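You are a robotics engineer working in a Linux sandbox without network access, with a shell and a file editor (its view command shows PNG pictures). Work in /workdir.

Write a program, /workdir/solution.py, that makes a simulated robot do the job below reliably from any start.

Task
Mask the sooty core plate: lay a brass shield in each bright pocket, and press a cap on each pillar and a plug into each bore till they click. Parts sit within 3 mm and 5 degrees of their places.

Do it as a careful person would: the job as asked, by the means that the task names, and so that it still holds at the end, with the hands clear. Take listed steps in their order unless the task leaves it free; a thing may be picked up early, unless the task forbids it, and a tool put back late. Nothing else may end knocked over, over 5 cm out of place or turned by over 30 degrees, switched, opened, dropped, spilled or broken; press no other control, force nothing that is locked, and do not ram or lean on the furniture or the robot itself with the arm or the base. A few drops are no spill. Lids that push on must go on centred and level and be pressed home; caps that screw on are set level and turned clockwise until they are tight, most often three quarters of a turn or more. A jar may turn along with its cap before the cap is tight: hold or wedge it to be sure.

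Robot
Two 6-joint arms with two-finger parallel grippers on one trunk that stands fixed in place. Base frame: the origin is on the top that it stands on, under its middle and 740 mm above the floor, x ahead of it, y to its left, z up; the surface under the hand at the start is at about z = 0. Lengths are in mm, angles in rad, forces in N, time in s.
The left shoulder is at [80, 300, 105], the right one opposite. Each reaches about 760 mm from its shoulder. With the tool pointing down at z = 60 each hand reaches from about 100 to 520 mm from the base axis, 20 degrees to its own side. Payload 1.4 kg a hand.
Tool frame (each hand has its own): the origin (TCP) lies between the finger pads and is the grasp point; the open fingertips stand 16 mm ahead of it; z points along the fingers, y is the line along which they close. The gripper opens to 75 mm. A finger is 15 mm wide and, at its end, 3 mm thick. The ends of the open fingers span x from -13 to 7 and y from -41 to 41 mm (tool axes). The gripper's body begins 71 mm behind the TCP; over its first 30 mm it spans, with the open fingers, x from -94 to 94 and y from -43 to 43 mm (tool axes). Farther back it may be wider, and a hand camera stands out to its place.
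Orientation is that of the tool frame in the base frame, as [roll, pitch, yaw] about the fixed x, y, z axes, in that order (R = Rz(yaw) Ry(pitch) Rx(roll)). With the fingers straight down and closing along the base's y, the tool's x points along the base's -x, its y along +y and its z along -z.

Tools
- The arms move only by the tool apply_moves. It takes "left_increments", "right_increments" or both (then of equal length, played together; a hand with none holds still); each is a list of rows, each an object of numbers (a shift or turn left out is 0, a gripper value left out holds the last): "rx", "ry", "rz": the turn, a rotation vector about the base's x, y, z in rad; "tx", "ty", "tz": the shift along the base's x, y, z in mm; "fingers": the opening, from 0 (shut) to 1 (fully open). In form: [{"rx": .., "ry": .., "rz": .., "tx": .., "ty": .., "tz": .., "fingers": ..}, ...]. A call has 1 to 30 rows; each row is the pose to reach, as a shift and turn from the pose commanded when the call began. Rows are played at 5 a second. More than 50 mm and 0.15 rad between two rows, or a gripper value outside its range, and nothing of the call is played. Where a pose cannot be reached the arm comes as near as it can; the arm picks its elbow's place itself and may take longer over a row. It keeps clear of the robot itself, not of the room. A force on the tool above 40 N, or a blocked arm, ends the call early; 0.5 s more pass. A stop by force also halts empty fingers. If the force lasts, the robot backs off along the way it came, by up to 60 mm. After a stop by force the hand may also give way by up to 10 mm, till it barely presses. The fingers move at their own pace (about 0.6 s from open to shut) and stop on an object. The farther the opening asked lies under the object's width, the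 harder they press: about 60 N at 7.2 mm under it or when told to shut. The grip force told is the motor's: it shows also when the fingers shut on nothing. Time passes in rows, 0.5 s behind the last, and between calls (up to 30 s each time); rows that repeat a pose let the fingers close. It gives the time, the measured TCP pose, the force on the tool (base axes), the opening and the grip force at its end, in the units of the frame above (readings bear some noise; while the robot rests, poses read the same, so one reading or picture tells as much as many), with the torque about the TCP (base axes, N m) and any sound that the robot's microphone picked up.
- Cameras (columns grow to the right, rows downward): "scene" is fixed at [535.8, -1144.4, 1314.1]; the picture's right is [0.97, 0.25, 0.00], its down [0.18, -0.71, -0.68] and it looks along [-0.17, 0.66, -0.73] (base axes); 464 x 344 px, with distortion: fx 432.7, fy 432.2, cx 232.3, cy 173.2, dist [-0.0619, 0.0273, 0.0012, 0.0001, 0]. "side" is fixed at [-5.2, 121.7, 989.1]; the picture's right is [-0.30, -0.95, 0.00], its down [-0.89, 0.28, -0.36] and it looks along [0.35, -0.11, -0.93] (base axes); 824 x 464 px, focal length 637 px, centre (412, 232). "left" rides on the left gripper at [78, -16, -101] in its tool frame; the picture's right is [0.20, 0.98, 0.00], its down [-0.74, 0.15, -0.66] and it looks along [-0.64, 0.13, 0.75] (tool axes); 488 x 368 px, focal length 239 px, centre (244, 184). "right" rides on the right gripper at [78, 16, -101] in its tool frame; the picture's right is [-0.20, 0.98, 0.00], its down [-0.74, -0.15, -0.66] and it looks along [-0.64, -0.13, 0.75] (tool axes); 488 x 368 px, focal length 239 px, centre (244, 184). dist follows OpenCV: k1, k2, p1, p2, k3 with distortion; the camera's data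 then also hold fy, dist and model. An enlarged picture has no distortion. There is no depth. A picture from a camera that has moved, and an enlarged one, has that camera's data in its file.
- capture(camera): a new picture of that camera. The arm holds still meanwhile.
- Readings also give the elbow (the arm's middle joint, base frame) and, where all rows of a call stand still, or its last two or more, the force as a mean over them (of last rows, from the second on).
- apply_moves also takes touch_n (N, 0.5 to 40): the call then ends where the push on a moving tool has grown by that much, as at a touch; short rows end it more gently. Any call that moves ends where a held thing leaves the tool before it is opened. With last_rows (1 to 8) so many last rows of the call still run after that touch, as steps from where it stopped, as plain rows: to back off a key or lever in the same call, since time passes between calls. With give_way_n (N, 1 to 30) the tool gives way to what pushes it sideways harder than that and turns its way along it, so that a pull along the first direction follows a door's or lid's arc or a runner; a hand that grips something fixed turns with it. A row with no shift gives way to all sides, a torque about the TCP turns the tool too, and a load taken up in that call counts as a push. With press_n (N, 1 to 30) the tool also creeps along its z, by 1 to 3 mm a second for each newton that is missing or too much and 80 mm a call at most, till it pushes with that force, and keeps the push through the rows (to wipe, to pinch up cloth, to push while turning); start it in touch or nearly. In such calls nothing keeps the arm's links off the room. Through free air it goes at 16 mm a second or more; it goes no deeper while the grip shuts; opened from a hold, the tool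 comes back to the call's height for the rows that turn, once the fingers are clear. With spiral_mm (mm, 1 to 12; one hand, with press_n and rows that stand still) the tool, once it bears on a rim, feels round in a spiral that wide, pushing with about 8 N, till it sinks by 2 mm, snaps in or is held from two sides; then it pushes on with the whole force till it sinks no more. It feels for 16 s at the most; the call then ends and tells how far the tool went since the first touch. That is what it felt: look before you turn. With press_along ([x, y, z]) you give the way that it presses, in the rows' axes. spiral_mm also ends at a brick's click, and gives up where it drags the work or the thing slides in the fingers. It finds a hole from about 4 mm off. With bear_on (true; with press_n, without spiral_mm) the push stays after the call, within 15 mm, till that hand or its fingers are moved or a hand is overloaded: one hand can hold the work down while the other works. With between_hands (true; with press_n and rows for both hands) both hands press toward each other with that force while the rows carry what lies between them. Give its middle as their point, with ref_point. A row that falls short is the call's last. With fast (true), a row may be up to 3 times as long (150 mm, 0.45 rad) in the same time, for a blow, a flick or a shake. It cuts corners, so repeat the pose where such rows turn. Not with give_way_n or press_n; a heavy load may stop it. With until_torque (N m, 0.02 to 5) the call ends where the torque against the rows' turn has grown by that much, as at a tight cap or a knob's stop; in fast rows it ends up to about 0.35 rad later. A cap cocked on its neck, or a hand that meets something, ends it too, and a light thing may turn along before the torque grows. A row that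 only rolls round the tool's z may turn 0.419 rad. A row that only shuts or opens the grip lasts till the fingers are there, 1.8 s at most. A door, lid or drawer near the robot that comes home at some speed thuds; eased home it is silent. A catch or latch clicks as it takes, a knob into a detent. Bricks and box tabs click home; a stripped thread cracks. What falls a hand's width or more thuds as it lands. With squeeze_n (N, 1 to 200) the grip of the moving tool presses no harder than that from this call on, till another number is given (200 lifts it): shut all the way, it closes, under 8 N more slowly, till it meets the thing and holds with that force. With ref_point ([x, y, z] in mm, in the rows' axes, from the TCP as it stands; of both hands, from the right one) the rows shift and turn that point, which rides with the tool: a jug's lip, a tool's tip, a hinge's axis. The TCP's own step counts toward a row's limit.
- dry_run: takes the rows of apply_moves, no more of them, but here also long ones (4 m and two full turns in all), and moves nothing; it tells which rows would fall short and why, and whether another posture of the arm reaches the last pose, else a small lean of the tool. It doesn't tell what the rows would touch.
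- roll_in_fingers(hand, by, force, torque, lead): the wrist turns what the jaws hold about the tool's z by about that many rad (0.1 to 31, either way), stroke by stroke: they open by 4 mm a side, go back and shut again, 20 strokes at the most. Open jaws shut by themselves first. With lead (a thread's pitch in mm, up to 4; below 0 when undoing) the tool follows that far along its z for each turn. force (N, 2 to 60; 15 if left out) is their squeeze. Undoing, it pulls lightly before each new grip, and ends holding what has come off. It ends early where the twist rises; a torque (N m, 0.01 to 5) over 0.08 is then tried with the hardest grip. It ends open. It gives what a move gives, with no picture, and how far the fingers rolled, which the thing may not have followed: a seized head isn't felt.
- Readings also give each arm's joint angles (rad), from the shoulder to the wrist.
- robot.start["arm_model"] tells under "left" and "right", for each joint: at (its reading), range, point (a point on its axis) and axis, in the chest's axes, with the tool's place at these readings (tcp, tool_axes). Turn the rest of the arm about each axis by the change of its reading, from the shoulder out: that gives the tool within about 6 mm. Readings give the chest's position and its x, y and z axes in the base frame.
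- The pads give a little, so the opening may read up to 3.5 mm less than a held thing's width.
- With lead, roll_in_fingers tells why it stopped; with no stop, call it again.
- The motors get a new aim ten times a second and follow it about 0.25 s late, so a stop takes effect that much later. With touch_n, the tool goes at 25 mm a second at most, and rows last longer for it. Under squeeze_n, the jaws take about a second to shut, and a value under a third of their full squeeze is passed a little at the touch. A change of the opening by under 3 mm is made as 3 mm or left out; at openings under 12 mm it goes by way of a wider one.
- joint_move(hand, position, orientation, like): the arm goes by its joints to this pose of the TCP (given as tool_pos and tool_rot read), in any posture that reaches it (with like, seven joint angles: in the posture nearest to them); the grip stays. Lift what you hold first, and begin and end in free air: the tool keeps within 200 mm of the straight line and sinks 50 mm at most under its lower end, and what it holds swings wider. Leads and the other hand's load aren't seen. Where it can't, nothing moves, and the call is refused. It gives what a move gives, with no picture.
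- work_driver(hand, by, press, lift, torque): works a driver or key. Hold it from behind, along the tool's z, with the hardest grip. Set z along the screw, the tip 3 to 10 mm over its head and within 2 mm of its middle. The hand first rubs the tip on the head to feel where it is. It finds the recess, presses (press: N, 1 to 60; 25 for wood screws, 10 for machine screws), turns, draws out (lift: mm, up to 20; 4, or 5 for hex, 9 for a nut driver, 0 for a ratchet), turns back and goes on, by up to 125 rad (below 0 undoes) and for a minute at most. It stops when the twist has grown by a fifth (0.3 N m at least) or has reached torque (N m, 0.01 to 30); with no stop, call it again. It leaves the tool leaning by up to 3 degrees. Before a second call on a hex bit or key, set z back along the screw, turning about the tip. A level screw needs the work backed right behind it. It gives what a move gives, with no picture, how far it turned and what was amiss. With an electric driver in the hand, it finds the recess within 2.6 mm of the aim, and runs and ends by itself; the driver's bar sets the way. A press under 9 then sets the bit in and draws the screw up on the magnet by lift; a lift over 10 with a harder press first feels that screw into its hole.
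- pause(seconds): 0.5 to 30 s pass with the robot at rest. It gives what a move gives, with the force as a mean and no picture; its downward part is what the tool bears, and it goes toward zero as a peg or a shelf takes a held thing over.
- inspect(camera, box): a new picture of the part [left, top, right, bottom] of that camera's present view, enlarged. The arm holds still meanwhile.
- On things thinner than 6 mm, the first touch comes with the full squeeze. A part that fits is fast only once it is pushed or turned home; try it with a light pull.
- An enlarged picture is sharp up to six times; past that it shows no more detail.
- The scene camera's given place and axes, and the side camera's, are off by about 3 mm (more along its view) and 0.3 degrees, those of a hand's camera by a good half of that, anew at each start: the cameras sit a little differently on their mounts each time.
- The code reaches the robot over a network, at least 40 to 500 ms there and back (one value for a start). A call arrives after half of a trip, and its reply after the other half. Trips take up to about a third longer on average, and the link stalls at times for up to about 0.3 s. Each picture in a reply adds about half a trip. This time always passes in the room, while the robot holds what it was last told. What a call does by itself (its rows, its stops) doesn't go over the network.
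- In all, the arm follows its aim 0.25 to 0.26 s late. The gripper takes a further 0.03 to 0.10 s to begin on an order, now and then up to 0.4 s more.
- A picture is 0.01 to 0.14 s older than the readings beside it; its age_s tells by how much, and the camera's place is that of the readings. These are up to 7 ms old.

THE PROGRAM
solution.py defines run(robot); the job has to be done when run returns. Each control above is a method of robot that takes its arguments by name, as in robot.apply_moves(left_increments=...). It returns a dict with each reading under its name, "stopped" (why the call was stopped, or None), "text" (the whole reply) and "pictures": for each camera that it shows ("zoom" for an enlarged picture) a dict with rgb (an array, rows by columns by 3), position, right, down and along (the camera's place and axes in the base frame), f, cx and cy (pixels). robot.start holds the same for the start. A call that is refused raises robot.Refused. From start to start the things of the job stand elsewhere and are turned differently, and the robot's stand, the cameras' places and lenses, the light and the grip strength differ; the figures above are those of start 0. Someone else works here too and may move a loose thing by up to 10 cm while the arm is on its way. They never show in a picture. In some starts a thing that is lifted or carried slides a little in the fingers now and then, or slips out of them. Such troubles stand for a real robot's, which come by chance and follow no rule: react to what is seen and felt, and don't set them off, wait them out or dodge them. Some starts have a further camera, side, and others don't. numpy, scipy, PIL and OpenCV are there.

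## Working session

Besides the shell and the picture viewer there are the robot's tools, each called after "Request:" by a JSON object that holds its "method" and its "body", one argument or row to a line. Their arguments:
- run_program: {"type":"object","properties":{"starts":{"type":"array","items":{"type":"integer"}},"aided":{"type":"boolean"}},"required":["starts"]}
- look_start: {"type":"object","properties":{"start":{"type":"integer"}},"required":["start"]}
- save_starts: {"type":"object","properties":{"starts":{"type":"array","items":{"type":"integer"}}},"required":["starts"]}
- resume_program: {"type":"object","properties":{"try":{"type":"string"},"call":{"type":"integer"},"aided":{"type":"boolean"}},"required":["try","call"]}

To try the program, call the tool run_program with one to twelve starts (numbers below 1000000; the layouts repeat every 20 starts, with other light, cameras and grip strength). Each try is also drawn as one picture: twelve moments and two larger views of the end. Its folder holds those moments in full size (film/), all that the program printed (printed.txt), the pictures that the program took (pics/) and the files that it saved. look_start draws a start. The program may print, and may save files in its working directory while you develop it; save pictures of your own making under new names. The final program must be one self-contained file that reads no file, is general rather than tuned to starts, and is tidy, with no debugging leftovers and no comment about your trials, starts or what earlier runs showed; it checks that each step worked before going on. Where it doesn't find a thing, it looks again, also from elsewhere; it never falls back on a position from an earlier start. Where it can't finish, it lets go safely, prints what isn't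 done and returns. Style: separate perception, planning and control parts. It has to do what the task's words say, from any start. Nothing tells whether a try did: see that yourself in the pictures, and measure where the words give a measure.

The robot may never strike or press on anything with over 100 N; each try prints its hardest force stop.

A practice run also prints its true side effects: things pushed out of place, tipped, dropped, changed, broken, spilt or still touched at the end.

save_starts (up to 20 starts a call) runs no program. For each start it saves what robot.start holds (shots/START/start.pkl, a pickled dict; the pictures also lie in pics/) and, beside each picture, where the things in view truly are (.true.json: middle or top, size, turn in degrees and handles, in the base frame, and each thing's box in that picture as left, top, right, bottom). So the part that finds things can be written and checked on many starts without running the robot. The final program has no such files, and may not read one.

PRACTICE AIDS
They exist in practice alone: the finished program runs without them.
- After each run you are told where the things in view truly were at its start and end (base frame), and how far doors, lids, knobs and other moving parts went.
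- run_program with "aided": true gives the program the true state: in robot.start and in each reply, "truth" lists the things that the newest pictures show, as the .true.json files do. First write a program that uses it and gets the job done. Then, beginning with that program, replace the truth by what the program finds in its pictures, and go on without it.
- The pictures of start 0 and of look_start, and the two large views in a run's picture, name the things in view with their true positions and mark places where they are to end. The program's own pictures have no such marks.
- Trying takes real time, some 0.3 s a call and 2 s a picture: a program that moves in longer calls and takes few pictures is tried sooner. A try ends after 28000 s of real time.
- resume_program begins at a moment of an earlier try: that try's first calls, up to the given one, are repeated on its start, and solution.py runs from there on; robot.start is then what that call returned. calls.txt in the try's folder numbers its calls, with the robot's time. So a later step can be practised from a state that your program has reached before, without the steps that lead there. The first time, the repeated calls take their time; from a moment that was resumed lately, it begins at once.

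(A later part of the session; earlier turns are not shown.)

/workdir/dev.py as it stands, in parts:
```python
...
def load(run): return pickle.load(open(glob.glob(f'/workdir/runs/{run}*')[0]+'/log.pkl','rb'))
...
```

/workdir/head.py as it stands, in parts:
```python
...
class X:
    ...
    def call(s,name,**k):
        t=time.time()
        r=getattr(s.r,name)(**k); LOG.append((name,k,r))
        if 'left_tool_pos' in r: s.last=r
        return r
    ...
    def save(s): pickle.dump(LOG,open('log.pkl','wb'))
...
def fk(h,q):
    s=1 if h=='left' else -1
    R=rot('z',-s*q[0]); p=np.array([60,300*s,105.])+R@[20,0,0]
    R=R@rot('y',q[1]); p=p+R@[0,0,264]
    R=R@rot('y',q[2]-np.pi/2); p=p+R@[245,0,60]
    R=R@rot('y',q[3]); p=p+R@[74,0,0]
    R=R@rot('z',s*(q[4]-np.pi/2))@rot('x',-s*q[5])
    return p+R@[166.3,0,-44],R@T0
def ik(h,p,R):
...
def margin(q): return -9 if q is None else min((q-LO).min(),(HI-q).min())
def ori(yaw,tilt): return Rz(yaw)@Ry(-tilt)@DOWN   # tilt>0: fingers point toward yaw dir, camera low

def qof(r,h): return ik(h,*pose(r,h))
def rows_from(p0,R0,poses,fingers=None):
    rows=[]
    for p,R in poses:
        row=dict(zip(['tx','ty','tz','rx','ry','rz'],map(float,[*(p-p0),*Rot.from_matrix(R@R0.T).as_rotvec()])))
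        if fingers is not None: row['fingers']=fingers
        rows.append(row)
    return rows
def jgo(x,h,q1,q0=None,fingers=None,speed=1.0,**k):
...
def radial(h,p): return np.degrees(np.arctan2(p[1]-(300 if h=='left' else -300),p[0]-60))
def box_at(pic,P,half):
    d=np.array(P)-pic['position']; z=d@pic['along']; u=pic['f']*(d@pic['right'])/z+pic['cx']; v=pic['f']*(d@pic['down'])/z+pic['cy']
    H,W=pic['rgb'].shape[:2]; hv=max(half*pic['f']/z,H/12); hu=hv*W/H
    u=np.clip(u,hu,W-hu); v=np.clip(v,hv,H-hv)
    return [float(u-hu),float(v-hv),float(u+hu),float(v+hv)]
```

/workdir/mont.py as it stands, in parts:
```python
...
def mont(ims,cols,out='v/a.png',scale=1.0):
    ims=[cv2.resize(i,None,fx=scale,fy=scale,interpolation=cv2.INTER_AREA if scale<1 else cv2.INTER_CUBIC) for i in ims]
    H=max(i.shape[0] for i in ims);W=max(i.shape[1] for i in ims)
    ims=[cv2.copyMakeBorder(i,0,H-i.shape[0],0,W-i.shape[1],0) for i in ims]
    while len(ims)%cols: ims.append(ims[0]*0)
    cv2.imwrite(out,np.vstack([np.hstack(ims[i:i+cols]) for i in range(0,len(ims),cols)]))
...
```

```bash
cd /workdir; cat head.py dev.py mont.py; cat solution.py | tail -60; cat layouts.txt | head -60
```

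```text
import numpy as np, pickle, time
from scipy.spatial.transform import Rotation as Rot
LOG=[]
def pose(r,h):
    return np.array(r[h+'_tool_pos'],float), Rot.from_euler('xyz',r[h+'_tool_rot']).as_matrix()
DOWN=np.diag([-1.,1,-1])
def Rz(a): return Rot.from_euler('z',a,degrees=True).as_matrix()
def Ry(a): return Rot.from_euler('y',a,degrees=True).as_matrix()
def Rx(a): return Rot.from_euler('x',a,degrees=True).as_matrix()
class X:
    def __init__(s,robot):
        s.r=robot; s.last=robot.start; LOG.append(('start',{},robot.start))
    def call(s,name,**k):
        t=time.time()
        r=getattr(s.r,name)(**k); LOG.append((name,k,r))
        if 'left_tool_pos' in r: s.last=r
        return r
    def go(s,h,p,R,step=30,fingers=None,**k):
        p0,R0=pose(s.last,h); d=np.array(p,float)-p0; w=Rot.from_matrix(R@R0.T).as_rotvec()
        return s.rel(h,d,w,step,fingers,**k)
    def rel(s,h,d,w=(0,0,0),step=30,fingers=None,hold=0,**k):
        d=np.array(d,float); w=np.array(w,float)
        n=int(min(30-hold,max(1,np.ceil(max(np.linalg.norm(d)/step,np.linalg.norm(w)/(0.12*step/30))))))
        rows=[]
        for i in list(range(1,n+1))+[n]*hold:
            a=i/n; row=dict(zip(['tx','ty','tz','rx','ry','rz'],map(float,[*(d*a),*(w*a)])))
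            if fingers is not None: row['fingers']=fingers
            rows.append(row)
        return s.call('apply_moves',**{h+'_increments':rows},**k)
    def show(s,h,tag=''):
        r=s.last; print(tag,r['time_s'],r[h+'_tool_pos'],r[h+'_tool_rot'],'F',r[h+'_force'],'gap',r[h+'_finger_gap'],r[h+'_finger_force'],'q',r[h+'_joint angles'],r['stopped'])
    def save(s): pickle.dump(LOG,open('log.pkl','wb'))
LO=np.array([-2.583,-1.536,0.035,-1.536,0.035,-2.059]);HI=np.array([3.019,2.059,3.054,1.536,3.107,2.059])
def rot(ax,a):
    c,s=np.cos(a),np.sin(a)
    return np.array({'z':[[c,-s,0],[s,c,0],[0,0,1]],'y':[[c,0,s],[0,1,0],[-s,0,c]],'x':[[1,0,0],[0,c,-s],[0,s,c]]}[ax])
T0=np.array([[0,0,1.],[0,1,0],[-1,0,0]])
def fk(h,q):
    s=1 if h=='left' else -1
    R=rot('z',-s*q[0]); p=np.array([60,300*s,105.])+R@[20,0,0]
    R=R@rot('y',q[1]); p=p+R@[0,0,264]
    R=R@rot('y',q[2]-np.pi/2); p=p+R@[245,0,60]
    R=R@rot('y',q[3]); p=p+R@[74,0,0]
    R=R@rot('z',s*(q[4]-np.pi/2))@rot('x',-s*q[5])
    return p+R@[166.3,0,-44],R@T0
def ik(h,p,R):
    s=1 if h=='left' else -1
    W=p-166.3*R[:,2]-44*R[:,0]-[60,300*s,105.]
    a=np.arctan2(W[1],W[0]); L=rot('z',-a)@R; z=L[:,2]
    q5=np.arcsin(z[1]); pit=np.arctan2(-z[2],z[0])
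    M=(rot('y',pit)@rot('z',q5)).T@L@T0.T; q6=np.arctan2(M[2,1],M[1,1])
    r=np.hypot(W[0],W[1])-20-74*np.cos(pit); hh=W[2]+74*np.sin(pit)
    D=np.hypot(r,hh); l1=264; l2=np.hypot(245,60)
    c=(D*D+l1*l1-l2*l2)/(2*D*l1)
    if abs(c)>1: return None
    q2=np.arctan2(r,hh)-np.arccos(c)
    f=np.arctan2(-(hh-l1*np.cos(q2)),r-l1*np.sin(q2))+np.arctan2(60,245)
    return np.array([-s*a,q2,f-q2+np.pi/2,pit-f,s*q5+np.pi/2,-s*q6])
def margin(q): return -9 if q is None else min((q-LO).min(),(HI-q).min())
def ori(yaw,tilt): return Rz(yaw)@Ry(-tilt)@DOWN   # tilt>0: fingers point toward yaw dir, camera low

def qof(r,h): return ik(h,*pose(r,h))
def rows_from(p0,R0,poses,fingers=None):
    rows=[]
    for p,R in poses:
        row=dict(zip(['tx','ty','tz','rx','ry','rz'],map(float,[*(p-p0),*Rot.from_matrix(R@R0.T).as_rotvec()])))
        if fingers is not None: row['fingers']=fingers
        rows.append(row)
    return rows
def jgo(x,h,q1,q0=None,fingers=None,speed=1.0,**k):
    if q0 is None: q0=qof(x.last,h)
    n=1
    while True:
        P=[fk(h,q0+(q1-q0)*i/n) for i in range(n+1)]
        if all(np.linalg.norm(a[0]-b[0])<40*speed and Rot.from_matrix(a[1].T@b[1]).magnitude()<0.13*speed for a,b in zip(P,P[1:])): break
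        n+=1
    for i in range(0,n,30):
        r=x.call('apply_moves',**{h+'_increments':rows_from(*P[i],P[i+1:i+31],fingers)},**k)
    return r
def radial(h,p): return np.degrees(np.arctan2(p[1]-(300 if h=='left' else -300),p[0]-60))
def box_at(pic,P,half):
    d=np.array(P)-pic['position']; z=d@pic['along']; u=pic['f']*(d@pic['right'])/z+pic['cx']; v=pic['f']*(d@pic['down'])/z+pic['cy']
    H,W=pic['rgb'].shape[:2]; hv=max(half*pic['f']/z,H/12); hu=hv*W/H
    u=np.clip(u,hu,W-hu); v=np.clip(v,hv,H-hv)
    return [float(u-hu),float(v-hv),float(u+hu),float(v+hv)]
import glob,pickle,time,sys
for _f in sorted(glob.glob('/workdir/src/[0-9]*.py')): exec(compile(open(_f).read(),_f,'exec'))
from mont import mont
np.set_printoptions(precision=3,suppress=True,linewidth=200)
def load(run): return pickle.load(open(glob.glob(f'/workdir/runs/{run}*')[0]+'/log.pkl','rb'))
def toolpose(r,h): return pose(Rotation.from_euler('xyz',r[h+'_tool_rot']).as_matrix(),r[h+'_tool_pos'])
def draw(pic,camera,edges,s=1,match=True,im=None):
    if im is None: im=cv2.resize(pic.rgb[...,::-1].astype(np.uint8),None,fx=s,fy=s,interpolation=cv2.INTER_CUBIC)
    e,n,m,c=match_edges(pic,camera,edges,3)
    for uv,mm,cc in zip(pic.project(camera,e.points),m,c):
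        col=(0,255,0) if abs(mm)<1 and cc>.3 else (0,0,255)
        cv2.circle(im,tuple((((uv+.5)*s-.5)*16).round().astype(int).tolist()),10,col,-1,cv2.LINE_AA,4)
    return im
import cv2,numpy as np,sys,glob
def mont(ims,cols,out='v/a.png',scale=1.0):
    ims=[cv2.resize(i,None,fx=scale,fy=scale,interpolation=cv2.INTER_AREA if scale<1 else cv2.INTER_CUBIC) for i in ims]
    H=max(i.shape[0] for i in ims);W=max(i.shape[1] for i in ims)
    ims=[cv2.copyMakeBorder(i,0,H-i.shape[0],0,W-i.shape[1],0) for i in ims]
    while len(ims)%cols: ims.append(ims[0]*0)
    cv2.imwrite(out,np.vstack([np.hstack(ims[i:i+cols]) for i in range(0,len(ims),cols)]))
if __name__=='__main__':
    d=glob.glob(f'runs/{sys.argv[1]}*')[0]; ims=[]
    for n in sys.argv[4:]:
        for f in sorted(glob.glob(f'{d}/pics/{int(n):03d}_*.png')):
            im=cv2.imread(f); cv2.putText(im,n,(3,15),0,0.5,(0,255,255),1); ims.append(im)
    mont(ims,int(sys.argv[2]),scale=float(sys.argv[3]))
    q2=np.arctan2(r,hh)-np.arccos(c)
    f=np.arctan2(-(hh-l1*np.cos(q2)),r-l1*np.sin(q2))+np.arctan2(60,245)
    return np.array([-s*a,q2,f-q2+np.pi/2,pit-f,s*q5+np.pi/2,-s*q6])
def margin(q): return -9 if q is None else min((q-LO).min(),(HI-q).min())
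def ori(yaw,tilt): return Rz(yaw)@Ry(-tilt)@DOWN   # tilt>0: fingers point toward yaw dir, camera low

def qof(r,h): return ik(h,*pose(r,h))
def rows_from(p0,R0,poses,fingers=None):
    rows=[]
    for p,R in poses:
        row=dict(zip(['tx','ty','tz','rx','ry','rz'],map(float,[*(p-p0),*Rot.from_matrix(R@R0.T).as_rotvec()])))
        if fingers is not None: row['fingers']=fingers
        rows.append(row)
    return rows
def jgo(x,h,q1,q0=None,fingers=None,speed=1.0,**k):
    if q0 is None: q0=qof(x.last,h)
    n=1
    while True:
        P=[fk(h,q0+(q1-q0)*i/n) for i in range(n+1)]
        if all(np.linalg.norm(a[0]-b[0])<40*speed and Rot.from_matrix(a[1].T@b[1]).magnitude()<0.13*speed for a,b in zip(P,P[1:])): break
        n+=1
    for i in range(0,n,30):
        r=x.call('apply_moves',**{h+'_increments':rows_from(*P[i],P[i+1:i+31],fingers)},**k)
    return r
def radial(h,p): return np.degrees(np.arctan2(p[1]-(300 if h=='left' else -300),p[0]-60))
def box_at(pic,P,half):
    d=np.array(P)-pic['position']; z=d@pic['along']; u=pic['f']*(d@pic['right'])/z+pic['cx']; v=pic['f']*(d@pic['down'])/z+pic['cy']
    H,W=pic['rgb'].shape[:2]; hv=max(half*pic['f']/z,H/12); hu=hv*W/H
    u=np.clip(u,hu,W-hu); v=np.clip(v,hv,H-hv)
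    return [float(u-hu),float(v-hv),float(u+hu),float(v+hv)]
CAM={'left':np.array([77.6,-16.1,-100.6]),'right':np.array([77.6,16.1,-100.6])}
def run(robot):
    x=X(robot)
    T=robot.start['truth']
    c=np.array([t for t in T if 'plate' in t['name']][0]['centre'])
    rng=np.random.default_rng(1)
    for h in ['left','right']:
        home=qof(robot.start,h)
        s=1 if h=='left' else -1
        up=ik(h,np.array([330,300*s,190.]),ori(0,20)); jgo(x,h,up,fingers=0.4)
        Q=[]
        while len(Q)<16:
            tilt=rng.uniform(-35,30); yaw=radial(h,c)+rng.uniform(-125,125); R=ori(yaw,tilt)
            tgt=c+[rng.uniform(-30,30),rng.uniform(-50,50),0]
            d=R@np.array([-0.45,0.13*s,0.88]); dist=rng.uniform(190,300)
            p=tgt-d*dist-R@CAM[h]
            q=ik(h,p,R)
            if margin(q)>0.06 and p[2]>105+max(0,-tilt)*0.6 and (p[1]*s>-130): Q.append(q)
        Q.sort(key=lambda q:q[5])
        for q in Q:
            q0=qof(x.last,h)
            low=min(fk(h,q0+(q-q0)*a)[0][2] for a in np.linspace(0,1,10))
            if low<105:
                m=(q0+q)/2; m[1]-=0.12; jgo(x,h,m)
            jgo(x,h,q); x.show(h)
            x.call('capture',camera=h)
            x.call('inspect',camera=h,box=[122,0,366,184])
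        jgo(x,h,up); 
        jgo(x,h,ik(h,np.array([250,400*s,190.]),ori(20*s,20)))
    x.save()
== 0 {'scene': ((344, 464), 432.7, [535.8, -1144.4, 1314.1], True), 'right': ((368, 488), 238.9, [322.8, -282.2, 222.7], False), 'left': ((368, 488), 238.9, [321.3, 280.1, 218.1], False), 'side': ((464, 824), 637.4, [-5.2, 121.7, 989.1], False)} [397.2, 294.4, 116.2] [399.4, -295.7, 120.9]
    blue kit board [372.0, -20.0, 11.0] [660.0, 260.0, 22.0] -90.0 0 [0.0, 22.0]
    blue t-shirt [343.0, -521.0, 46.0] None None None None
    large bore plug [281.0, -165.0, 27.0] [27.0, 27.0, 29.0] -93.0 0 [12.0, 41.0]
    large bore plug [286.0, 137.0, 27.0] [27.0, 27.0, 29.0] -38.0 0 [12.0, 41.0]
    oblong shield [420.0, -321.0, 25.0] [32.0, 50.0, 25.0] 122.0 0 [12.0, 37.0]
    pillar cap [397.0, 282.0, 24.0] [24.0, 24.0, 33.0] 2.0 90 [12.0, 36.0]
    pillar cap [433.0, 209.0, 24.0] [24.0, 24.0, 33.0] -169.0 90 [12.0, 36.0]
    pillar cap [496.0, 55.0, 24.0] [24.0, 24.0, 33.0] -74.0 90 [12.0, 36.0]
    round shield [277.0, 240.0, 25.0] [40.0, 40.0, 25.0] -65.0 0 [12.0, 37.0]
    small bore plug [332.0, -162.0, 22.0] [20.0, 20.0, 29.0] 89.0 90 [12.0, 32.0]
    small bore plug [361.0, -303.0, 22.0] [20.0, 20.0, 29.0] 136.0 90 [12.0, 32.0]
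    sooty core plate [372.0, -20.0, 39.0] [210.0, 140.0, 54.0] -90.0 0 [12.0, 66.0]
    wide pillar cap [352.0, 123.0, 29.0] [30.0, 30.0, 33.0] -102.0 0 [12.0, 45.0]
== 1 {'scene': ((344, 464), 432.7, [625.3, -1153.5, 1223.5], True), 'right': ((368, 488), 238.9, [321.1, -279.6, 226.7], False), 'left': ((368, 488), 238.9, [321.9, 278.4, 220.2], False), 'side': ((464, 824), 471.8, [359.7, 30.6, 1029.3], False)} [398.8, 293.9, 118.8] [395.4, -295.2, 123.9]
    blue kit board [372.0, -20.0, 11.0] [660.0, 260.0, 22.0] -90.0 0 [0.0, 22.0]
    blue t-shirt [343.0, -521.0, 46.0] None None None None
    large bore plug [361.0, 288.0, 27.0] [27.0, 27.0, 29.0] -18.0 0 [12.0, 41.0]
    large bore plug [469.0, -260.0, 27.0] [27.0, 27.0, 29.0] -151.0 0 [12.0, 41.0]
    oblong shield [256.0, -218.0, 25.0] [32.0, 50.0, 25.0] -175.0 0 [12.0, 37.0]
    pillar cap [278.0, 175.0, 24.0] [24.0, 24.0, 33.0] 99.0 90 [12.0, 36.0]
    pillar cap [427.0, 223.0, 24.0] [24.0, 24.0, 33.0] -63.0 90 [12.0, 36.0]
    pillar cap [520.0, -106.0, 17.0] [24.0, 24.0, 33.0] -2.0 114 [-1.0, 35.0]
    round shield [365.0, 201.0, 25.0] [40.0, 40.0, 25.0] -112.0 0 [12.0, 37.0]
    small bore plug [268.0, -93.0, 22.0] [20.0, 20.0, 29.0] -79.0 90 [12.0, 32.0]
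    small bore plug [484.0, 44.0, 22.0] [20.0, 20.0, 29.0] 167.0 90 [12.0, 32.0]
    sooty core plate [372.0, -20.0, 39.0] [210.0, 140.0, 54.0] -90.0 0 [12.0, 66.0]
    wide pillar cap [495.0, -30.0, 29.0] [30.0, 30.0, 33.0] -112.0 0 [12.0, 45.0]
== 2 {'scene': ((344, 464), 432.7, [546.2, 836.5, 969.8], True), 'right': ((368, 488), 238.9, [321.8, -279.5, 225.5], False), 'left': ((368, 488), 238.9, [320.2, 280.5, 212.2], False), 'side': ((464, 824), 509.8, [244.0, -67.4, 1016.4], False)} [396.6, 294.6, 110.0] [399.5, -294.4, 125.1]
    blue kit board [372.0, -20.0, 11.0] [660.0, 260.0, 22.0] -90.0 0 [0.0, 22.0]
    blue t-shirt [343.0, -521.0, 46.0] None None None None
    large bore plug [284.0, -162.0, 27.0] [27.0, 27.0, 29.0] -133.0 0 [12.0, 41.0]
    large bore plug [312.0, 250.0, 27.0] [27.0, 27.0, 29.0] -90.0 0 [12.0, 41.0]
    oblong shield [300.0, -244.0, 25.0] [32.0, 50.0, 25.0] 91.0 0 [12.0, 37.0]
    pillar cap [277.0, 208.0, 24.0] [24.0, 24.0, 33.0] -154.0 90 [12.0, 36.0]
    pillar cap [463.0, 266.0, 24.0] [24.0, 24.0, 33.0] 40.0 90 [12.0, 36.0]
    pillar cap [487.0, -121.0, 24.0] [24.0, 24.0, 33.0] 178.0 90 [12.0, 36.0]
    round shield [368.0, 266.0, 25.0] [40.0, 40.0, 25.0] 68.0 0 [12.0, 37.0]
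    small bore plug [356.0, -196.0, 22.0] [20.0, 20.0, 29.0] -150.0 90 [12.0, 32.0]
    small bore plug [377.0, -280.0, 22.0] [20.0, 20.0, 29.0] 168.0 90 [12.0, 32.0]
    sooty core plate [372.0, -20.0, 39.0] [210.0, 140.0, 54.0] -90.0 0 [12.0, 66.0]
    wide pillar cap [492.0, 140.0, 29.0] [30.0, 30.0, 33.0] -16.0 0 [12.0, 45.0]
== 3 {'scene': ((344, 464), 432.7, [245.8, -697.6, 1124.5], True), 'right': ((368, 488), 238.9, [322.4, -280.3, 222.7], False), 'left': ((368, 488), 238.9, [317.6, 278.8, 219.3], False), 'side': ((464, 824), 566.1, [472.3, -66.7, 975.9], False)} [393.2, 295.0, 115.9] [397.9, -294.4, 120.5]
    blue kit board [372.0, -20.0, 11.0] [660.0, 260.0, 22.0] -90.0 0 [0.0, 22.0]
    blue t-shirt [343.0, -521.0, 46.0] None None None None
    large bore plug [285.0, -235.0, 27.0] [27.0, 27.0, 29.0] 2.0 0 [12.0, 41.0]
    large bore plug [308.0, 193.0, 27.0] [27.0, 27.0, 29.0] 98.0 0 [12.0, 41.0]
    oblong shield [380.0, -263.0, 25.0] [32.0, 50.0, 25.0] 73.0 0 [12.0, 37.0]
    pillar cap [361.0, 261.0, 24.0] [24.0, 24.0, 33.0] -36.0 90 [12.0, 36.0]
    pillar cap [424.0, -160.0, 24.0] [24.0, 24.0, 33.0] -33.0 90 [12.0, 36.0]
    pillar cap [465.0, 231.0, 24.0] [24.0, 24.0, 33.0] -136.0 90 [12.0, 36.0]
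    round shield [380.0, 208.0, 25.0] [40.0, 40.0, 25.0] -90.0 0 [12.0, 37.0]
    small bore plug [309.0, -314.0, 22.0] [20.0, 20.0, 29.0] 169.0 90 [12.0, 32.0]
    small bore plug [481.0, 41.0, 22.0] [20.0, 20.0, 29.0] 86.0 90 [12.0, 32.0]
    sooty core plate [372.0, -20.0, 39.0] [210.0, 140.0, 54.0] -90.0 0 [12.0, 66.0]
    wide pillar cap [532.0, -12.0, 15.0] [30.0, 30.0, 33.0] 92.0 90 [-3.0, 32.0]
== 4 {'scene': ((344, 464), 432.7, [-483.9, -1117.7, 1056.6], True), 'right': ((368, 488), 238.9, [323.3, -279.7, 222.3], False), 'left': ((368, 488), 238.9, [322.4, 280.5, 216.9], False), 'side': ((464, 824), 491.8, [285.4, 42.3, 1009.5], False)} [398.6, 295.1, 115.4] [398.9, -294.8, 120.7]
    blue kit board [272.0, -20.0, 11.0] [660.0, 260.0, 22.0] -90.0 0 [0.0, 22.0]
    blue t-shirt [243.0, -521.0, 46.0] None None None None
    large bore plug [264.0, 257.0, 27.0] [27.0, 27.0, 29.0] 33.0 0 [12.0, 41.0]
```

View /workdir/start0/pics/000_side.png

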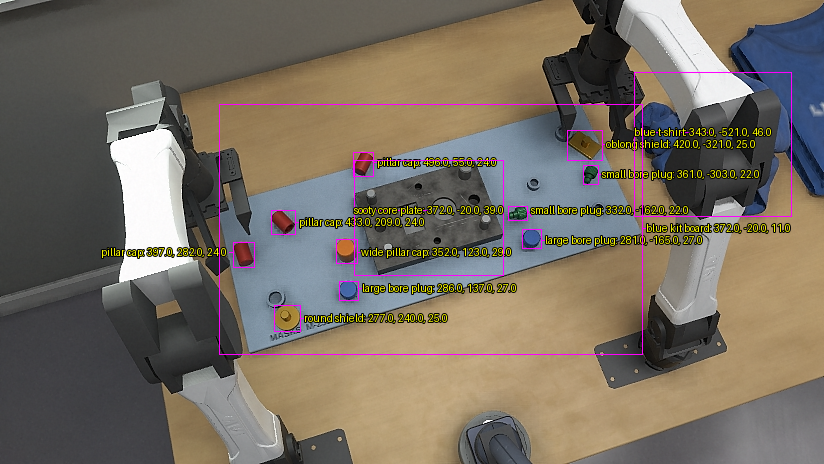

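```bash
cd /workdir; cat cal_test.py; python -c "
import pickle,json
s=pickle.load(open('shots/0/start.pkl','rb'))
print(s.keys()); print(s['text'][:1500])
"; ls shots/0 shots/0/pics; python -c "
import json
d=json.load(open('/workdir/shots/0/pics/000_side.true.json'))
print(json.dumps(d)[:2500])"; python - <<'E'
import pickle
L=pickle.load(open('/workdir/runs/004_start0/log.pkl','rb'))
print(L[0][2]['truth'][:4])
E
```

```text
from dev import *
for run in ['004_start0','004_start5','004_start18']:
    L=load(run); c=[t for t in L[0][2]['truth'] if 'plate' in t['name']][0]['centre']; W=inverse(pose(np.eye(3),[c[0],c[1],0]))
    cal={h:Calibration(h,inverse(toolpose(L[0][2],h))@Picture(L[0][2]['pictures'][h]).told_pose,W) for h in SIDE}
    E={h:[] for h in SIDE}
    for i,(n,k,r) in enumerate(L):
        if n!='capture': continue
        h=k['camera']; pics=[Picture(r['pictures'][h]),Picture(L[i+1][2]['pictures']['zoom'])]
        q=joints_for(h,toolpose(L[i-1][2],h)); qp=[joints_for(h,toolpose(x[2],h)) for x in L[:i-1] if h+'_tool_pos' in x[2]][-1]; play=np.sign(q-qp)
        gap=L[i-1][2][h+'_finger_gap']; C=cal[h]; g,doubt=C.expected_camera(q,play); t=time.time()
        f=fit_camera(pics,g,doubt*4,lambda cam:hand_solids(cam@inverse(C.seat),gap),reach=30 if len(C.sightings)<2 else 8)
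        d=difference(f.camera@inverse(C.seat),C.tool(q,play)); E[h].append(np.linalg.norm(d[:3]))
        if f.share>.6: C.learn(q,play,f)
    for h in SIDE: print(run,h,np.round(E[h],1),cal[h].values[:6],np.sqrt(np.diag(cal[h].covariance))[30:33])
print(time.time()-t)
dict_keys(['stopped', 'text', 'time_s', 'left_tool_pos', 'left_tool_rot', 'left_force', 'left_ft_torque', 'left_finger_gap', 'left_finger_force', 'left_joint angles', 'left_elbow', 'right_tool_pos', 'right_tool_rot', 'right_force', 'right_ft_torque', 'right_finger_gap', 'right_finger_force', 'right_joint angles', 'right_elbow', 'chest position', 'chest axes', 'pictures', 'arm_model'])
time_s: 0.0
left_tool_pos: [397.2, 294.4, 116.2]
left_tool_rot: [-3.13, -0.012, -3.14]
left_force: [-0.2, -0.7, -0.2]
left_ft_torque: [0.0, -0.04, -0.04]
left_finger_gap: 74.9
left_finger_force: 0.1
left_joint angles: [0.009, 0.438, 0.0, 1.326, 1.389, 1.559, 0.01]
left_elbow: [191.9, 299.1, 344.0]
right_tool_pos: [399.4, -295.7, 120.9]
right_tool_rot: [3.13, -0.016, -3.122]
right_force: [-0.5, 0.0, -0.1]
right_ft_torque: [0.0, 0.0, -0.02]
right_finger_gap: 74.9
right_finger_force: 0.1
right_joint angles: [0.009, 0.454, 0.0, 1.286, 1.419, 1.559, -0.01]
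right_elbow: [196.0, -299.1, 342.0]
chest position: [-0.2, 0.1, 104.9]
chest axes: [[1.0, 0.0, 0.0], [0.0, 1.0, 0.0], [0.0, 0.0, 1.0]]
shots/0:
pics
start.pkl

shots/0/pics:
000_left.json
000_left.png
000_left.true.json
000_right.json
000_right.png
000_right.true.json
000_scene.json
000_scene.png
000_scene.true.json
000_side.json
000_side.png
000_side.true.json
{"time_s": 0.0, "things": [{"name": "oblong shield", "centre": [420.0, -321.0, 25.0], "size": [32.0, 50.0, 25.0], "yaw": 122.0, "tilt": 0, "foot_top_z": [12.0, 37.0], "box": [567, 130, 602, 160]}, {"name": "round shield", "centre": [277.0, 240.0, 25.0], "size": [40.0, 40.0, 25.0], "yaw": -65.0, "tilt": 0, "foot_top_z": [12.0, 37.0], "box": [274, 305, 300, 331]}, {"name": "pillar cap", "centre": [433.0, 209.0, 24.0], "size": [24.0, 24.0, 33.0], "yaw": -169.0, "tilt": 90, "foot_top_z": [12.0, 36.0], "box": [271, 210, 295, 234]}, {"name": "pillar cap", "centre": [496.0, 55.0, 24.0], "size": [24.0, 24.0, 33.0], "yaw": -74.0, "tilt": 90, "foot_top_z": [12.0, 36.0], "box": [353, 152, 373, 176]}, {"name": "pillar cap", "centre": [397.0, 282.0, 24.0], "size": [24.0, 24.0, 33.0], "yaw": 2.0, "tilt": 90, "foot_top_z": [12.0, 36.0], "box": [233, 242, 254, 267]}, {"name": "wide pillar cap", "centre": [352.0, 123.0, 29.0], "size": [30.0, 30.0, 33.0], "yaw": -102.0, "tilt": 0, "foot_top_z": [12.0, 45.0], "box": [336, 239, 357, 263]}, {"name": "large bore plug", "centre": [281.0, -165.0, 27.0], "size": [27.0, 27.0, 29.0], "yaw": -93.0, "tilt": 0, "foot_top_z": [12.0, 41.0], "box": [522, 229, 541, 248]}, {"name": "large bore plug", "centre": [286.0, 137.0, 27.0], "size": [27.0, 27.0, 29.0], "yaw": -38.0, "tilt": 0, "foot_top_z": [12.0, 41.0], "box": [339, 281, 358, 300]}, {"name": "small bore plug", "centre": [332.0, -162.0, 22.0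], "size": [20.0, 20.0, 29.0], "yaw": 89.0, "tilt": 90, "foot_top_z": [12.0, 32.0], "box": [508, 206, 527, 220]}, {"name": "small bore plug", "centre": [361.0, -303.0, 22.0], "size": [20.0, 20.0, 29.0], "yaw": 136.0, "tilt": 90, "foot_top_z": [12.0, 32.0], "box": [583, 165, 598, 184]}, {"name": "blue t-shirt", "centre": [343.0, -521.0, 46.0], "corners": [[226.0, -567.0, 10.0], [429.0, -609.0, 68.0], [445.0, -426.0, 15.0], [248.0, -441.0, 5.0]], "top_z": 141.0, "own_corners": [[386.0, -423.0, 2.0], [367.0, -455.0, 2.0], [303.0, -424.0, 31.0], [317.0, -425.0, 4.0]], "lies_open": 0.12, "neck": [322.0, -580.0, 79.0], "box": [634, 72, 791, 216]}, {"name": "sooty core plate", "centre": [372.0, -20.0, 39.0], "size": [210.0, 140.0, 54.0], "yaw": -90.0, "tilt": 0, "foot_top_z": [12.0, 66.0], "box": [354, 160, 503, 275]}, {"name": "blue kit board", "centre": [372.0, -20.0, 11.0], "size": [660.0, 260.0, 22.0], "yaw": -90.0, "tilt": 0, "foot_top_z": [0.0, 22.0], "box": [219, 104, 642, 354]}]}
[{'name': 'oblong shield', 'centre': [420.0, -321.0, 25.0], 'size': [32.0, 50.0, 25.0], 'yaw': 122.0, 'tilt': 0, 'foot_top_z': [12.0, 37.0]}, {'name': 'round shield', 'centre': [277.0, 240.0, 25.0], 'size': [40.0, 40.0, 25.0], 'yaw': -65.0, 'tilt': 0, 'foot_top_z': [12.0, 37.0]}, {'name': 'pillar cap', 'centre': [433.0, 209.0, 24.0], 'size': [24.0, 24.0, 33.0], 'yaw': -169.0, 'tilt': 90, 'foot_top_z': [12.0, 36.0]}, {'name': 'pillar cap', 'centre': [496.0, 55.0, 24.0], 'size': [24.0, 24.0, 33.0], 'yaw': -74.0, 'tilt': 90, 'foot_top_z': [12.0, 36.0]}]
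```

```bash
cd /workdir; cat head.py > solution.py; cat >> solution.py <<'E'
CAM={'left':np.array([77.6,-16.1,-100.6]),'right':np.array([77.6,16.1,-100.6])}
def run(robot):
    x=X(robot)
    rng=np.random.default_rng(1)
    out=[]
    for h,p,R in [('left',[350,150,130.],ori(-30,25)),('right',[400,-200,130.],ori(60,20))]:
        qs=qof(x.last,h)
        q=ik(h,np.array(p),R)
        jgo(x,h,q,q0=qs,fingers=0.3)
        x.call('pause',seconds=1.0)
        qc=q.copy(); out.append((h,'s',qc.copy(),qof(x.last,h)))
        for i in range(40):
            amp=[0.03,0.01,0.004][i%3] if i<30 else 0.002
            d=rng.normal(0,amp,6)-(qc-q)*(0.5 if i%3==0 and i<30 else 0)
            if i>=30: d=np.abs(d)
            x.call('apply_moves',**{h+'_increments':rows_from(*fk(h,qc),[fk(h,qc+d*a) for a in (0.5,1)])})
            qc=qc+d; m1=qof(x.last,h)
            x.call('pause',seconds=0.5)
            out.append((h,'m',qc.copy(),qof(x.last,h),m1,x.last[h+'_force']))
        for i in range(12):
            d=rng.normal(0,0.01,6)-(qc-q)*0.3
            A=np.array([0.02,0.015,0.015,0.03,0.03,0.03]); n=[4,6,8][i%3]
            seq=[qc+d+A*(-1)**k*(1-k/n) for k in range(n+1)]
            x.call('apply_moves',**{h+'_increments':rows_from(*fk(h,qc),[fk(h,s) for s in seq])})
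            qc=qc+d; m1=qof(x.last,h)
            x.call('pause',seconds=0.5)
            out.append((h,'d%d'%n,qc.copy(),qof(x.last,h),m1,x.last[h+'_force']))
        s=1 if h=='left' else -1
        jgo(x,h,ik(h,np.array([250,400*s,190.]),ori(20*s,20)),q0=qc)
    pickle.dump(out,open('out.pkl','wb'))
    # close-ups
    T=robot.start['truth']
    for t in T:
        if not any(k in t['name'] for k in ('plug','cap','shield')): continue
        c=np.array(t['centre']); h='left' if c[1]>0 else 'right'; s=1 if h=='left' else -1
        for dy,tilt in ((0,20),(50,30)):
            R=ori(radial(h,c)+dy*s,tilt)
            d=R@np.array([-0.35,0.13*s,0.93]); p=c-d*190-R@CAM[h]
            p[2]=max(p[2],95)
            q=ik(h,p,R)
            if margin(q)<0.03: print('skip',t['name']); continue
            jgo(x,h,q,fingers=1.0)
            x.call('pause',seconds=0.5)
            pic=x.call('capture',camera=h)['pictures'][h]
            x.call('inspect',camera=h,box=box_at(pic,c,35))
        jgo(x,h,ik(h,np.array([250,400*s,190.]),ori(20*s,20)))
    x.save()
E
```

```text
(no output)
```

Request:
{"method": "run_program", "body": {
  "starts": [0],
  "aided": true
}}

```text
start 0: the program ran to its end; ended at 363 s after 304 calls; force stops 0; side effects: none; picture: runs/005_start0/film.png
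truly, at the start (base frame, mm): oblong shield middle [420.0, -321.0, 25.0], turned 122.0 degrees; round shield middle [277.0, 240.0, 25.0], turned -65.0 degrees; pillar cap middle [433.0, 209.0, 24.0], turned -169.0 degrees; pillar cap middle [496.0, 55.0, 24.0], turned -74.0 degrees; pillar cap middle [397.0, 282.0, 24.0], turned 2.0 degrees; wide pillar cap middle [352.0, 123.0, 29.0], turned -102.0 degrees; large bore plug middle [281.0, -165.0, 27.0], turned -93.0 degrees; large bore plug middle [286.0, 137.0, 27.0], turned -38.0 degrees; small bore plug middle [332.0, -162.0, 22.0], turned 89.0 degrees; small bore plug middle [361.0, -303.0, 22.0], turned 136.0 degrees; blue t-shirt middle [343.0, -521.0, 46.0], its own corners (two of the hem, then the upper outer ends) [[386.0, -423.0, 2.0], [367.0, -455.0, 2.0], [303.0, -424.0, 31.0], [317.0, -425.0, 4.0]], the middle of its top edge [322.0, -580.0, 79.0], 12% lying open; sooty core plate middle [372.0, -20.0, 39.0], turned -90.0 degrees; blue kit board middle [372.0, -20.0, 11.0], turned -90.0 degrees
truly, at the end (base frame, mm): oblong shield middle [420.0, -321.0, 25.0], turned 122.0 degrees; round shield middle [277.0, 240.0, 25.0], turned -65.0 degrees; pillar cap middle [433.0, 209.0, 24.0], turned -169.0 degrees; pillar cap middle [496.0, 55.0, 24.0], turned -74.0 degrees; pillar cap middle [397.0, 282.0, 24.0], turned 2.0 degrees; wide pillar cap middle [352.0, 123.0, 29.0], turned -102.0 degrees; large bore plug middle [281.0, -165.0, 27.0], turned -93.0 degrees; large bore plug middle [286.0, 137.0, 27.0], turned -38.0 degrees; small bore plug middle [332.0, -162.0, 22.0], turned 89.0 degrees; small bore plug middle [361.0, -303.0, 22.0], turned 136.0 degrees; blue t-shirt middle [343.0, -521.0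, 46.0], its own corners (two of the hem, then the upper outer ends) [[386.0, -423.0, 2.0], [367.0, -455.0, 2.0], [303.0, -424.0, 31.0], [317.0, -425.0, 4.0]], the middle of its top edge [322.0, -580.0, 79.0], 12% lying open; sooty core plate middle [372.0, -20.0, 39.0], turned -90.0 degrees; blue kit board middle [372.0, -20.0, 11.0], turned -90.0 degrees; folded blue t-shirt middle [381.0, -799.0, 29.0], turned -89.0 degrees; folded blue t-shirt middle [398.0, -794.0, 9.0], turned -91.0 degrees
```

```bash
cd /workdir; python - <<'E'
import pickle,numpy as np
np.set_printoptions(precision=1,suppress=True,linewidth=200)
o=pickle.load(open('runs/005_start0/out.pkl','rb'))
p=None
for e in o:
    if e[1]=='s': print(e[0]); p=e; continue
    if e[0]=='left' or e[1]!='m': print(e[1],'dcmd',(e[2]-p[2])*1e3,'err',(e[3]-e[2])*1e3,'settle',(e[3]-e[4])*1e3,e[5])
    p=e
E
python - <<'E'
import glob,cv2
from mont import mont
import os
os.chdir('/workdir')
f=sorted(glob.glob('runs/005_start0/pics/*zoom*.png')); print(len(f))
mont([cv2.imread(x) for x in f],4,scale=0.75)
E
```

```text
left
m dcmd [ 10.4  24.6   9.9 -39.1  27.2  13.4] err [ -3.  -13.7  -4.5  13.3  -9.1  -2.9] settle [ 0.5 -0.2  0.5 -0.4  0.2  0.4] [-0.2, 0.2, 1.4]
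m dcmd [-5.4  5.8  3.6  2.9  0.3  5.5] err [ 0.7 -9.3 -4.4  6.5 -8.4 -7.4] settle [-0.3  0.7 -0.6  0.8 -0.1 -0.3] [0.3, -0.6, 0.8]
m dcmd [-2.9 -0.7 -1.9  2.4  0.2 -1.2] err [ 2.4 -8.8 -1.9  3.7 -8.9 -4.6] settle [-1.4  1.8 -1.5  1.7 -1.9 -2.2] [0.2, -0.5, 1.2]
m dcmd [-24.5 -22.6  -5.6   8.6  25.   21.4] err [ 8.7 10.8  3.3 -4.6 -6.9 -4.4] settle [0. 0. 0. 0. 0. 0.] [1.6, -0.7, -0.2]
m dcmd [-27.1 -18.9  -1.7  -4.2   2.1   2.2] err [ 6.9 11.9  6.  -1.5 -6.4 -2.8] settle [-0.8 -2.3  3.1 -3.7 -1.8 -1.6] [0.8, 0.7, -1.3]
m dcmd [ 8.5 -4.4 -1.5  8.2  2.6  2.7] err [ 0.8  8.   5.8 -7.6 -7.  -3.2] settle [ 0.   0.   0.4 -0.4  0.   0. ] [1.6, -1.0, -0.1]
m dcmd [  5.1 -41.4   3.6  13.9 -65.5 -42.4] err [-0.6  6.6  3.5 -9.5 13.1  7.3] settle [ 1.4  0.1 -1.2  6.1  0.9 -2.4] [0.4, 0.3, -0.8]
m dcmd [-0.7 -9.4 -1.   1.   0.4 -5.1] err [-0.8 15.4  4.3 -7.8 11.   8.9] settle [ 1.2 -0.1  0.1 -0.1  2.5  1. ] [1.1, -0.6, -0.1]
m dcmd [ 2.4  3.6  1.3 -3.3  2.9 -2. ] err [-3.  10.5  4.6 -6.5  5.7  4.9] settle [-1.3  0.3 -0.7  0.5 -1.7  0.6] [1.9, -1.2, -0.6]
m dcmd [ 43.5  -0.5  24.1   4.2 -35.   -6.6] err [-10.9  10.7  -6.3  -9.6   4.   -0.7] settle [0. 0. 0. 0. 0. 0.] [2.1, -0.6, 1.0]
m dcmd [  0.5   2.7  -9.8 -11.1   2.   -4.7] err [-4.9  8.1  3.   1.7  3.8  3.6] settle [ 0.5 -0.2 -0.2  0.4  0.2  0.4] [1.4, 0.5, -0.7]
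m dcmd [ 0.9  3.  -6.6  1.   4.9 -1.2] err [-2.   4.2 10.3 -0.2  1.2  5.6] settle [ 0.4 -1.9  2.  -2.   0.1  0.4] [0.6, 0.0, -1.4]
m dcmd [-29.7  51.6   0.4  34.6   6.1 -35.4] err [  1.8 -11.5   8.5 -11.7  -3.9   7.5] settle [0.3 0.9 0.7 0.3 1.1 2. ] [-0.9, 1.4, -0.1]
m dcmd [ -1.1  -4.5   7.8   1.9 -16.3 -12. ] err [-0.3 -5.1 -2.6 -5.6  6.8  9.9] settle [ 0.1  0.1 -0.1  2.   0.2  0. ] [-0.9, 0.2, -0.3]
m dcmd [ 3.5  2.7 -2.6 -0.   1.8  1.9] err [-2.3 -9.   1.7 -7.2  5.8  7.6] settle [0. 0. 0. 0. 0. 0.] [-0.9, 0.2, -0.5]
m dcmd [ 34.6  11.8 -12.8 -18.3  52.4 -35.7] err [ -9.3  -6.7   8.5   4.9 -16.4   1.6] settle [0. 0. 0. 0. 0. 0.] [-1.7, 1.5, -1.0]
m dcmd [ -1.4   0.3 -14.3   3.3  -6.5   8.6] err [ -6.2  -5.5   7.1   1.5 -10.1  -6.4] settle [-0.2  0.3 -0.7  0.4 -0.1 -0.1] [-2.4, 1.2, -0.4]
m dcmd [-0.5  2.7  4.9  1.5 -3.5 -6.1] err [-3.8 -7.9  3.  -0.4 -4.5 -0.4] settle [0. 0. 0. 0. 0. 0.] [-1.0, 0.7, -0.6]
m dcmd [ 44.5  -6.6 -19.5   0.5  -6.2  73.9] err [-6.5 -0.9  5.4  0.9 -2.7 -6.7] settle [-0.8  0.1 -0.5  0.6 -2.2 -2.5] [0.1, 0.9, -0.5]
m dcmd [  0.3   0.1  -7.1   4.7 -10.3   6.7] err [-3.  -0.5 11.6 -3.4  7.6 -7.1] settle [-0.2  0.3 -0.7  0.4 -0.1 -0.2] [-1.2, 0.7, -1.4]
m dcmd [ 6.1 -6.1 -9.9  2.5 10.2 -4. ] err [-7.1  5.5  5.  -3.3 -2.  -3.5] settle [ 0.2  0.1 -0.9  0.9 -0.9  0.2] [-0.5, 0.1, -1.5]
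m dcmd [-71.1  20.7  -5.8 -22.8  -7.7  26. ] err [  2.7 -10.4  10.8  10.7   5.7  -4.6] settle [ 0.   0.  -0.4  0.4  0.   0. ] [-1.1, 0.3, -1.2]
m dcmd [-4.1  2.8 -1.8 -8.4 -3.2 -9.5] err [ 1.8 -7.5  8.8 12.3  8.2  4.1] settle [-0.1  0.3 -0.7  0.4 -0.1 -0.1] [-2.5, 0.5, -2.0]
m dcmd [ 0.  -4.5 -4.4  5.8 -0.2 -0.2] err [ 1.1 -1.6  2.9  7.4  7.3  3.1] settle [-0.1  0.3 -0.3 -0.  -0.1 -0.1] [-1.3, 0.1, -1.2]
m dcmd [ 19.3 -19.1  18.5  17.8  16.8 -32.9] err [-4.4 14.3 -8.4 -7.9 -4.1  7.9] settle [ 0.5 -0.5  0.5 -0.2  2.2  0.5] [2.5, 0.0, 0.6]
m dcmd [  8.3  -5.9 -10.6  -9.   -3.9  16.3] err [-5.6 14.8  3.5 -0.6 -2.7 -4.5] settle [ 0.3  0.2 -0.6  0.4  0.1  0.3] [1.7, 0.1, -0.1]
m dcmd [-4.7  0.6 -8.6 -0.   3.6 -0.9] err [-1.6  9.3 12.  -2.8 -5.6 -4.8] settle [-0.2  0.3 -0.7  0.4 -0.1 -0.1] [0.2, -0.4, -1.1]
m dcmd [-26.4  12.7  46.7  20.6  59.2  17. ] err [  2.9  -2.7 -12.4 -12.1 -11.5  -4.9] settle [-1.5 -0.5  1.2 -0.7 -1.6 -1.3] [-0.2, -0.9, 0.1]
m dcmd [-5.9 -1.3 -0.7  1.1 -0.3  1.7] err [  1.3  -1.6  -8.  -11.7 -11.2  -7.2] settle [-0.3 -0.2  0.6 -0.4 -0.1 -0.3] [1.4, -0.4, 1.1]
m dcmd [-6.7  3.3 -2.3 -4.7  2.6  5.3] err [  3.3  -3.   -8.1  -4.5 -10.3  -7.7] settle [ 0.1  1.8 -1.8  2.   0.1  0. ] [-0.4, -0.3, 0.2]
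m dcmd [1.  0.3 1.9 5.7 1.8 2.3] err [  0.9  -3.8  -3.   -5.6 -10.5  -8. ] settle [-1.3  2.6 -2.9  3.4 -2.4 -1.3] [0.4, 0.4, 0.6]
m dcmd [1.6 0.2 3.1 0.3 0.9 2.5] err [ 1.6 -4.7  0.9 -7.2 -9.4 -6.6] settle [-0.9 -0.1  0.5 -0.4  0.5  1. ] [1.5, -0.4, 0.1]
m dcmd [1.9 5.4 0.1 3.2 2.2 0.3] err [  0.   -8.9   2.2  -9.9 -11.3  -6.7] settle [ 0.   0.   0.4 -0.4  0.   0. ] [-1.0, 0.6, 0.5]
m dcmd [1.1 2.1 3.7 4.  2.1 0.7] err [ -2.5  -8.8  -2.3 -11.5 -14.8  -8.8] settle [-0.2  1.6 -1.6  2.  -0.  -0.3] [0.5, -0.8, 1.7]
m dcmd [1.3 0.  2.5 3.7 1.9 0.6] err [  0.5  -7.1  -2.4 -11.5  -7.7  -5.6] settle [ 0.1 -0.3  0.7 -0.4  0.1  0.1] [0.7, 0.9, 0.4]
m dcmd [1.  1.3 0.5 1.1 0.3 2.3] err [-2.1 -6.8 -2.7 -7.4 -8.3 -9.5] settle [0. 0. 0. 0. 0. 0.] [-0.5, 0.8, -0.5]
m dcmd [0.9 0.4 0.7 0.1 0.6 1.5] err [ -2.8  -7.6  -3.1  -7.5  -8.8 -10.9] settle [ 0.1 -0.3  0.3  0.   0.1  0.1] [-0.7, 0.5, -0.1]
m dcmd [0.6 0.3 1.3 1.1 2.5 1. ] err [ -2.7  -7.9  -3.6  -9.3 -11.  -11.2] settle [ 0.   0.   0.4 -0.4  0.   0. ] [-0.5, 0.9, 0.4]
m dcmd [2.3 1.5 0.7 0.8 0.8 4. ] err [-2.5 -9.  -3.5 -8.9 -4.9 -3.8] settle [ 0.3  0.2  0.2 -0.4  0.1  0.3] [0.4, -0.1, 0.2]
m dcmd [0.8 0.5 2.8 1.5 1.4 2.3] err [-4.7 -8.6 -7.3 -6.3 -8.7 -7.4] settle [-0.3 -0.2  0.6 -0.4 -0.1 -0.3] [0.1, 0.8, -0.5]
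d4 dcmd [  4.4  -6.4  -0.8 -27.3  -4.7 -12.1] err [-1.9 -0.9  3.4  1.2 -0.4 -2.3] settle [ 0.3  0.2 -0.6  0.4  0.1  0.3] [-1.3, 0.5, 0.0]
d6 dcmd [-13.3   3.5  -6.2   0.2 -24.8  -3. ] err [-0.5 -4.5  6.4 -2.   1.2 -3.7] settle [ 0.3  0.2 -0.2  0.   0.1  0.3] [-0.9, 0.6, -1.4]
d8 dcmd [  8.6 -11.2   6.   -7.8 -22.6  -0.8] err [-1.5 -3.   1.6  5.3 -0.2 -4. ] settle [0. 0. 0. 0. 0. 0.] [-0.9, -0.6, 0.0]
d4 dcmd [  8.   -2.7 -11.2   5.4 -24.8 -11.6] err [ 0.4 -0.2  2.8  0.8  1.4 -0.5] settle [-2.4  0.1 -0.1  0.1 -2.2 -0.4] [-1.0, 0.1, -0.3]
d6 dcmd [  1.5 -13.2   1.1  -2.9   9.3  -7. ] err [-3.7  3.1 -1.3  3.3 -2.9 -0. ] settle [0. 0. 0. 0. 0. 0.] [0.5, -0.3, 0.6]
d8 dcmd [ -5.6   7.7 -24.1  29.5  -9.5  -3. ] err [ 1.2  1.5  3.8 -2.   1.   2.1] settle [-0.2  0.3 -0.3 -0.  -0.1 -0.1] [-0.2, 1.1, -1.0]
d4 dcmd [ 11.    1.7 -10.1  -4.1   8.9   0.7] err [-6.8  2.   3.5  7.  -3.6 -4.1] settle [-1.1  0.1 -0.6  0.6 -2.5 -1. ] [-1.1, -1.0, -0.9]
d6 dcmd [-3.8  6.4  1.6 -4.7 -0.3 -1.8] err [-6.9  0.  -0.2  5.2 -2.  -7.4] settle [ 1.   0.2 -0.6  0.2  2.4  0.9] [-1.0, 1.8, -1.2]
d8 dcmd [-13.7  -2.6   1.5   2.3  -0.8  13.3] err [-3.8 -2.7  7.5  0.3 -2.  -3.3] settle [-0.3 -0.2  0.2  0.  -0.1 -0.3] [1.0, -0.7, 0.7]
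d4 dcmd [ 5.7  3.1  2.  -1.7 15.9 -1.6] err [ 2.9 -3.   1.7  3.2  1.8  5.9] settle [-0.5  0.  -0.4  0.4  0.6  1.3] [0.0, -0.5, 1.1]
d6 dcmd [ -3.3  -2.1   4.4 -14.9  -5.4  -0.9] err [-0.7 -1.7  5.9 -0.4 -0.4  0.8] settle [ 0.3  0.2 -0.6  0.4  0.1  0.3] [-0.5, 0.5, -0.1]
d8 dcmd [18.   0.1 11.1  6.1 -8.1 16.6] err [ 0.7 -1.7  2.9 -0.3  1.7  1.4] settle [ 0.3  0.2 -0.6  0.4  0.1  0.3] [-0.9, 0.0, -0.1]
right
d4 dcmd [-17.5 -37.    2.4  -1.8 -20.7   0.4] err [-2.8  6.9  6.5 -0.3 -1.5 -1.6] settle [-1.1 -0.2 -0.5 -0.2 -0.6  1. ] [-0.2, 0.2, -1.1]
d6 dcmd [ -5.1  -8.6 -15.2  -5.5 -12.    7.2] err [-2.6  6.9  1.   6.8 -1.6 -1.7] settle [-2.2 -0.1  0.5 -0.3 -1.6 -1.2] [0.0, 0.5, -0.3]
d8 dcmd [ -8.3  -7.6  -5.    5.1 -17.1 -23.1] err [-0.6 11.9 -0.2  5.7 -0.3 -2.6] settle [-0.1  0.4 -0.9  0.5 -0.  -0.1] [1.5, 0.0, 0.1]
d4 dcmd [  3.5  12.7   5.   -5.5 -13.4 -17.1] err [ 1.7 -1.1  1.   4.5  1.9  1.6] settle [-0.8 -1.3  1.3 -2.  -0.8 -0.4] [-1.7, -1.0, -0.5]
d6 dcmd [-19.7 -22.4  -4.6  -9.5  -2.8   4.3] err [-0.6  6.5  0.7  1.9  1.9 -0.5] settle [ 0.   0.  -0.4  0.4  0.   0. ] [1.1, -0.1, 0.0]
d8 dcmd [ 13.9  -6.   -9.   -1.3 -18.  -20.8] err [ 1.9  6.9  3.1 -0.1  1.6  3.8] settle [ 0.5  0.4 -0.9  0.8 -0.3 -1.5] [3.2, 0.1, 0.0]
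d4 dcmd [-10.4  -0.5 -30.1 -13.   -6.8  -1.6] err [ -1.8   7.1 -10.2   5.6  -1.1  -0.5] settle [ 0.5  0.6 -1.1  0.4  0.1  0.5] [-1.7, -0.7, -1.1]
d6 dcmd [-11.5  -5.9   4.3   7.1   2.3  -2.6] err [-2.1  6.7  1.8 -1.2 -0.6 -4.1] settle [-0.1  0.2 -0.3  0.6 -0.5 -2.1] [1.9, 0.7, -0.2]
d8 dcmd [-1.8  7.6 27.4 -3.8  1.  32.6] err [-3.3  0.2  3.8 -0.4 -1.  -4.5] settle [ 0.  -0.   0.4 -0.4  0.   0. ] [0.5, -0.1, 1.4]
d4 dcmd [  7.1  -4.9 -13.9 -11.6  19.4 -10. ] err [-2.1  2.3  7.4  4.6 -1.2 -2.1] settle [-0.3  0.7 -0.9  1.  -0.8 -0.5] [-0.1, -0.1, 0.4]
d6 dcmd [  5.3 -14.4   5.7   5.9 -10.7  14.5] err [-3.   8.   1.6 -1.1  1.4 -1.8] settle [0. 0. 0. 0. 0. 0.] [1.4, 0.4, 0.9]
d8 dcmd [10.8  8.5 19.9  3.  -8.1 -4. ] err [-5.1  1.6 -8.7  4.6 -2.2 -2.9] settle [-1.2 -0.7  0.5 -0.8 -0.5  0.9] [-0.2, -0.3, 0.5]
20
```

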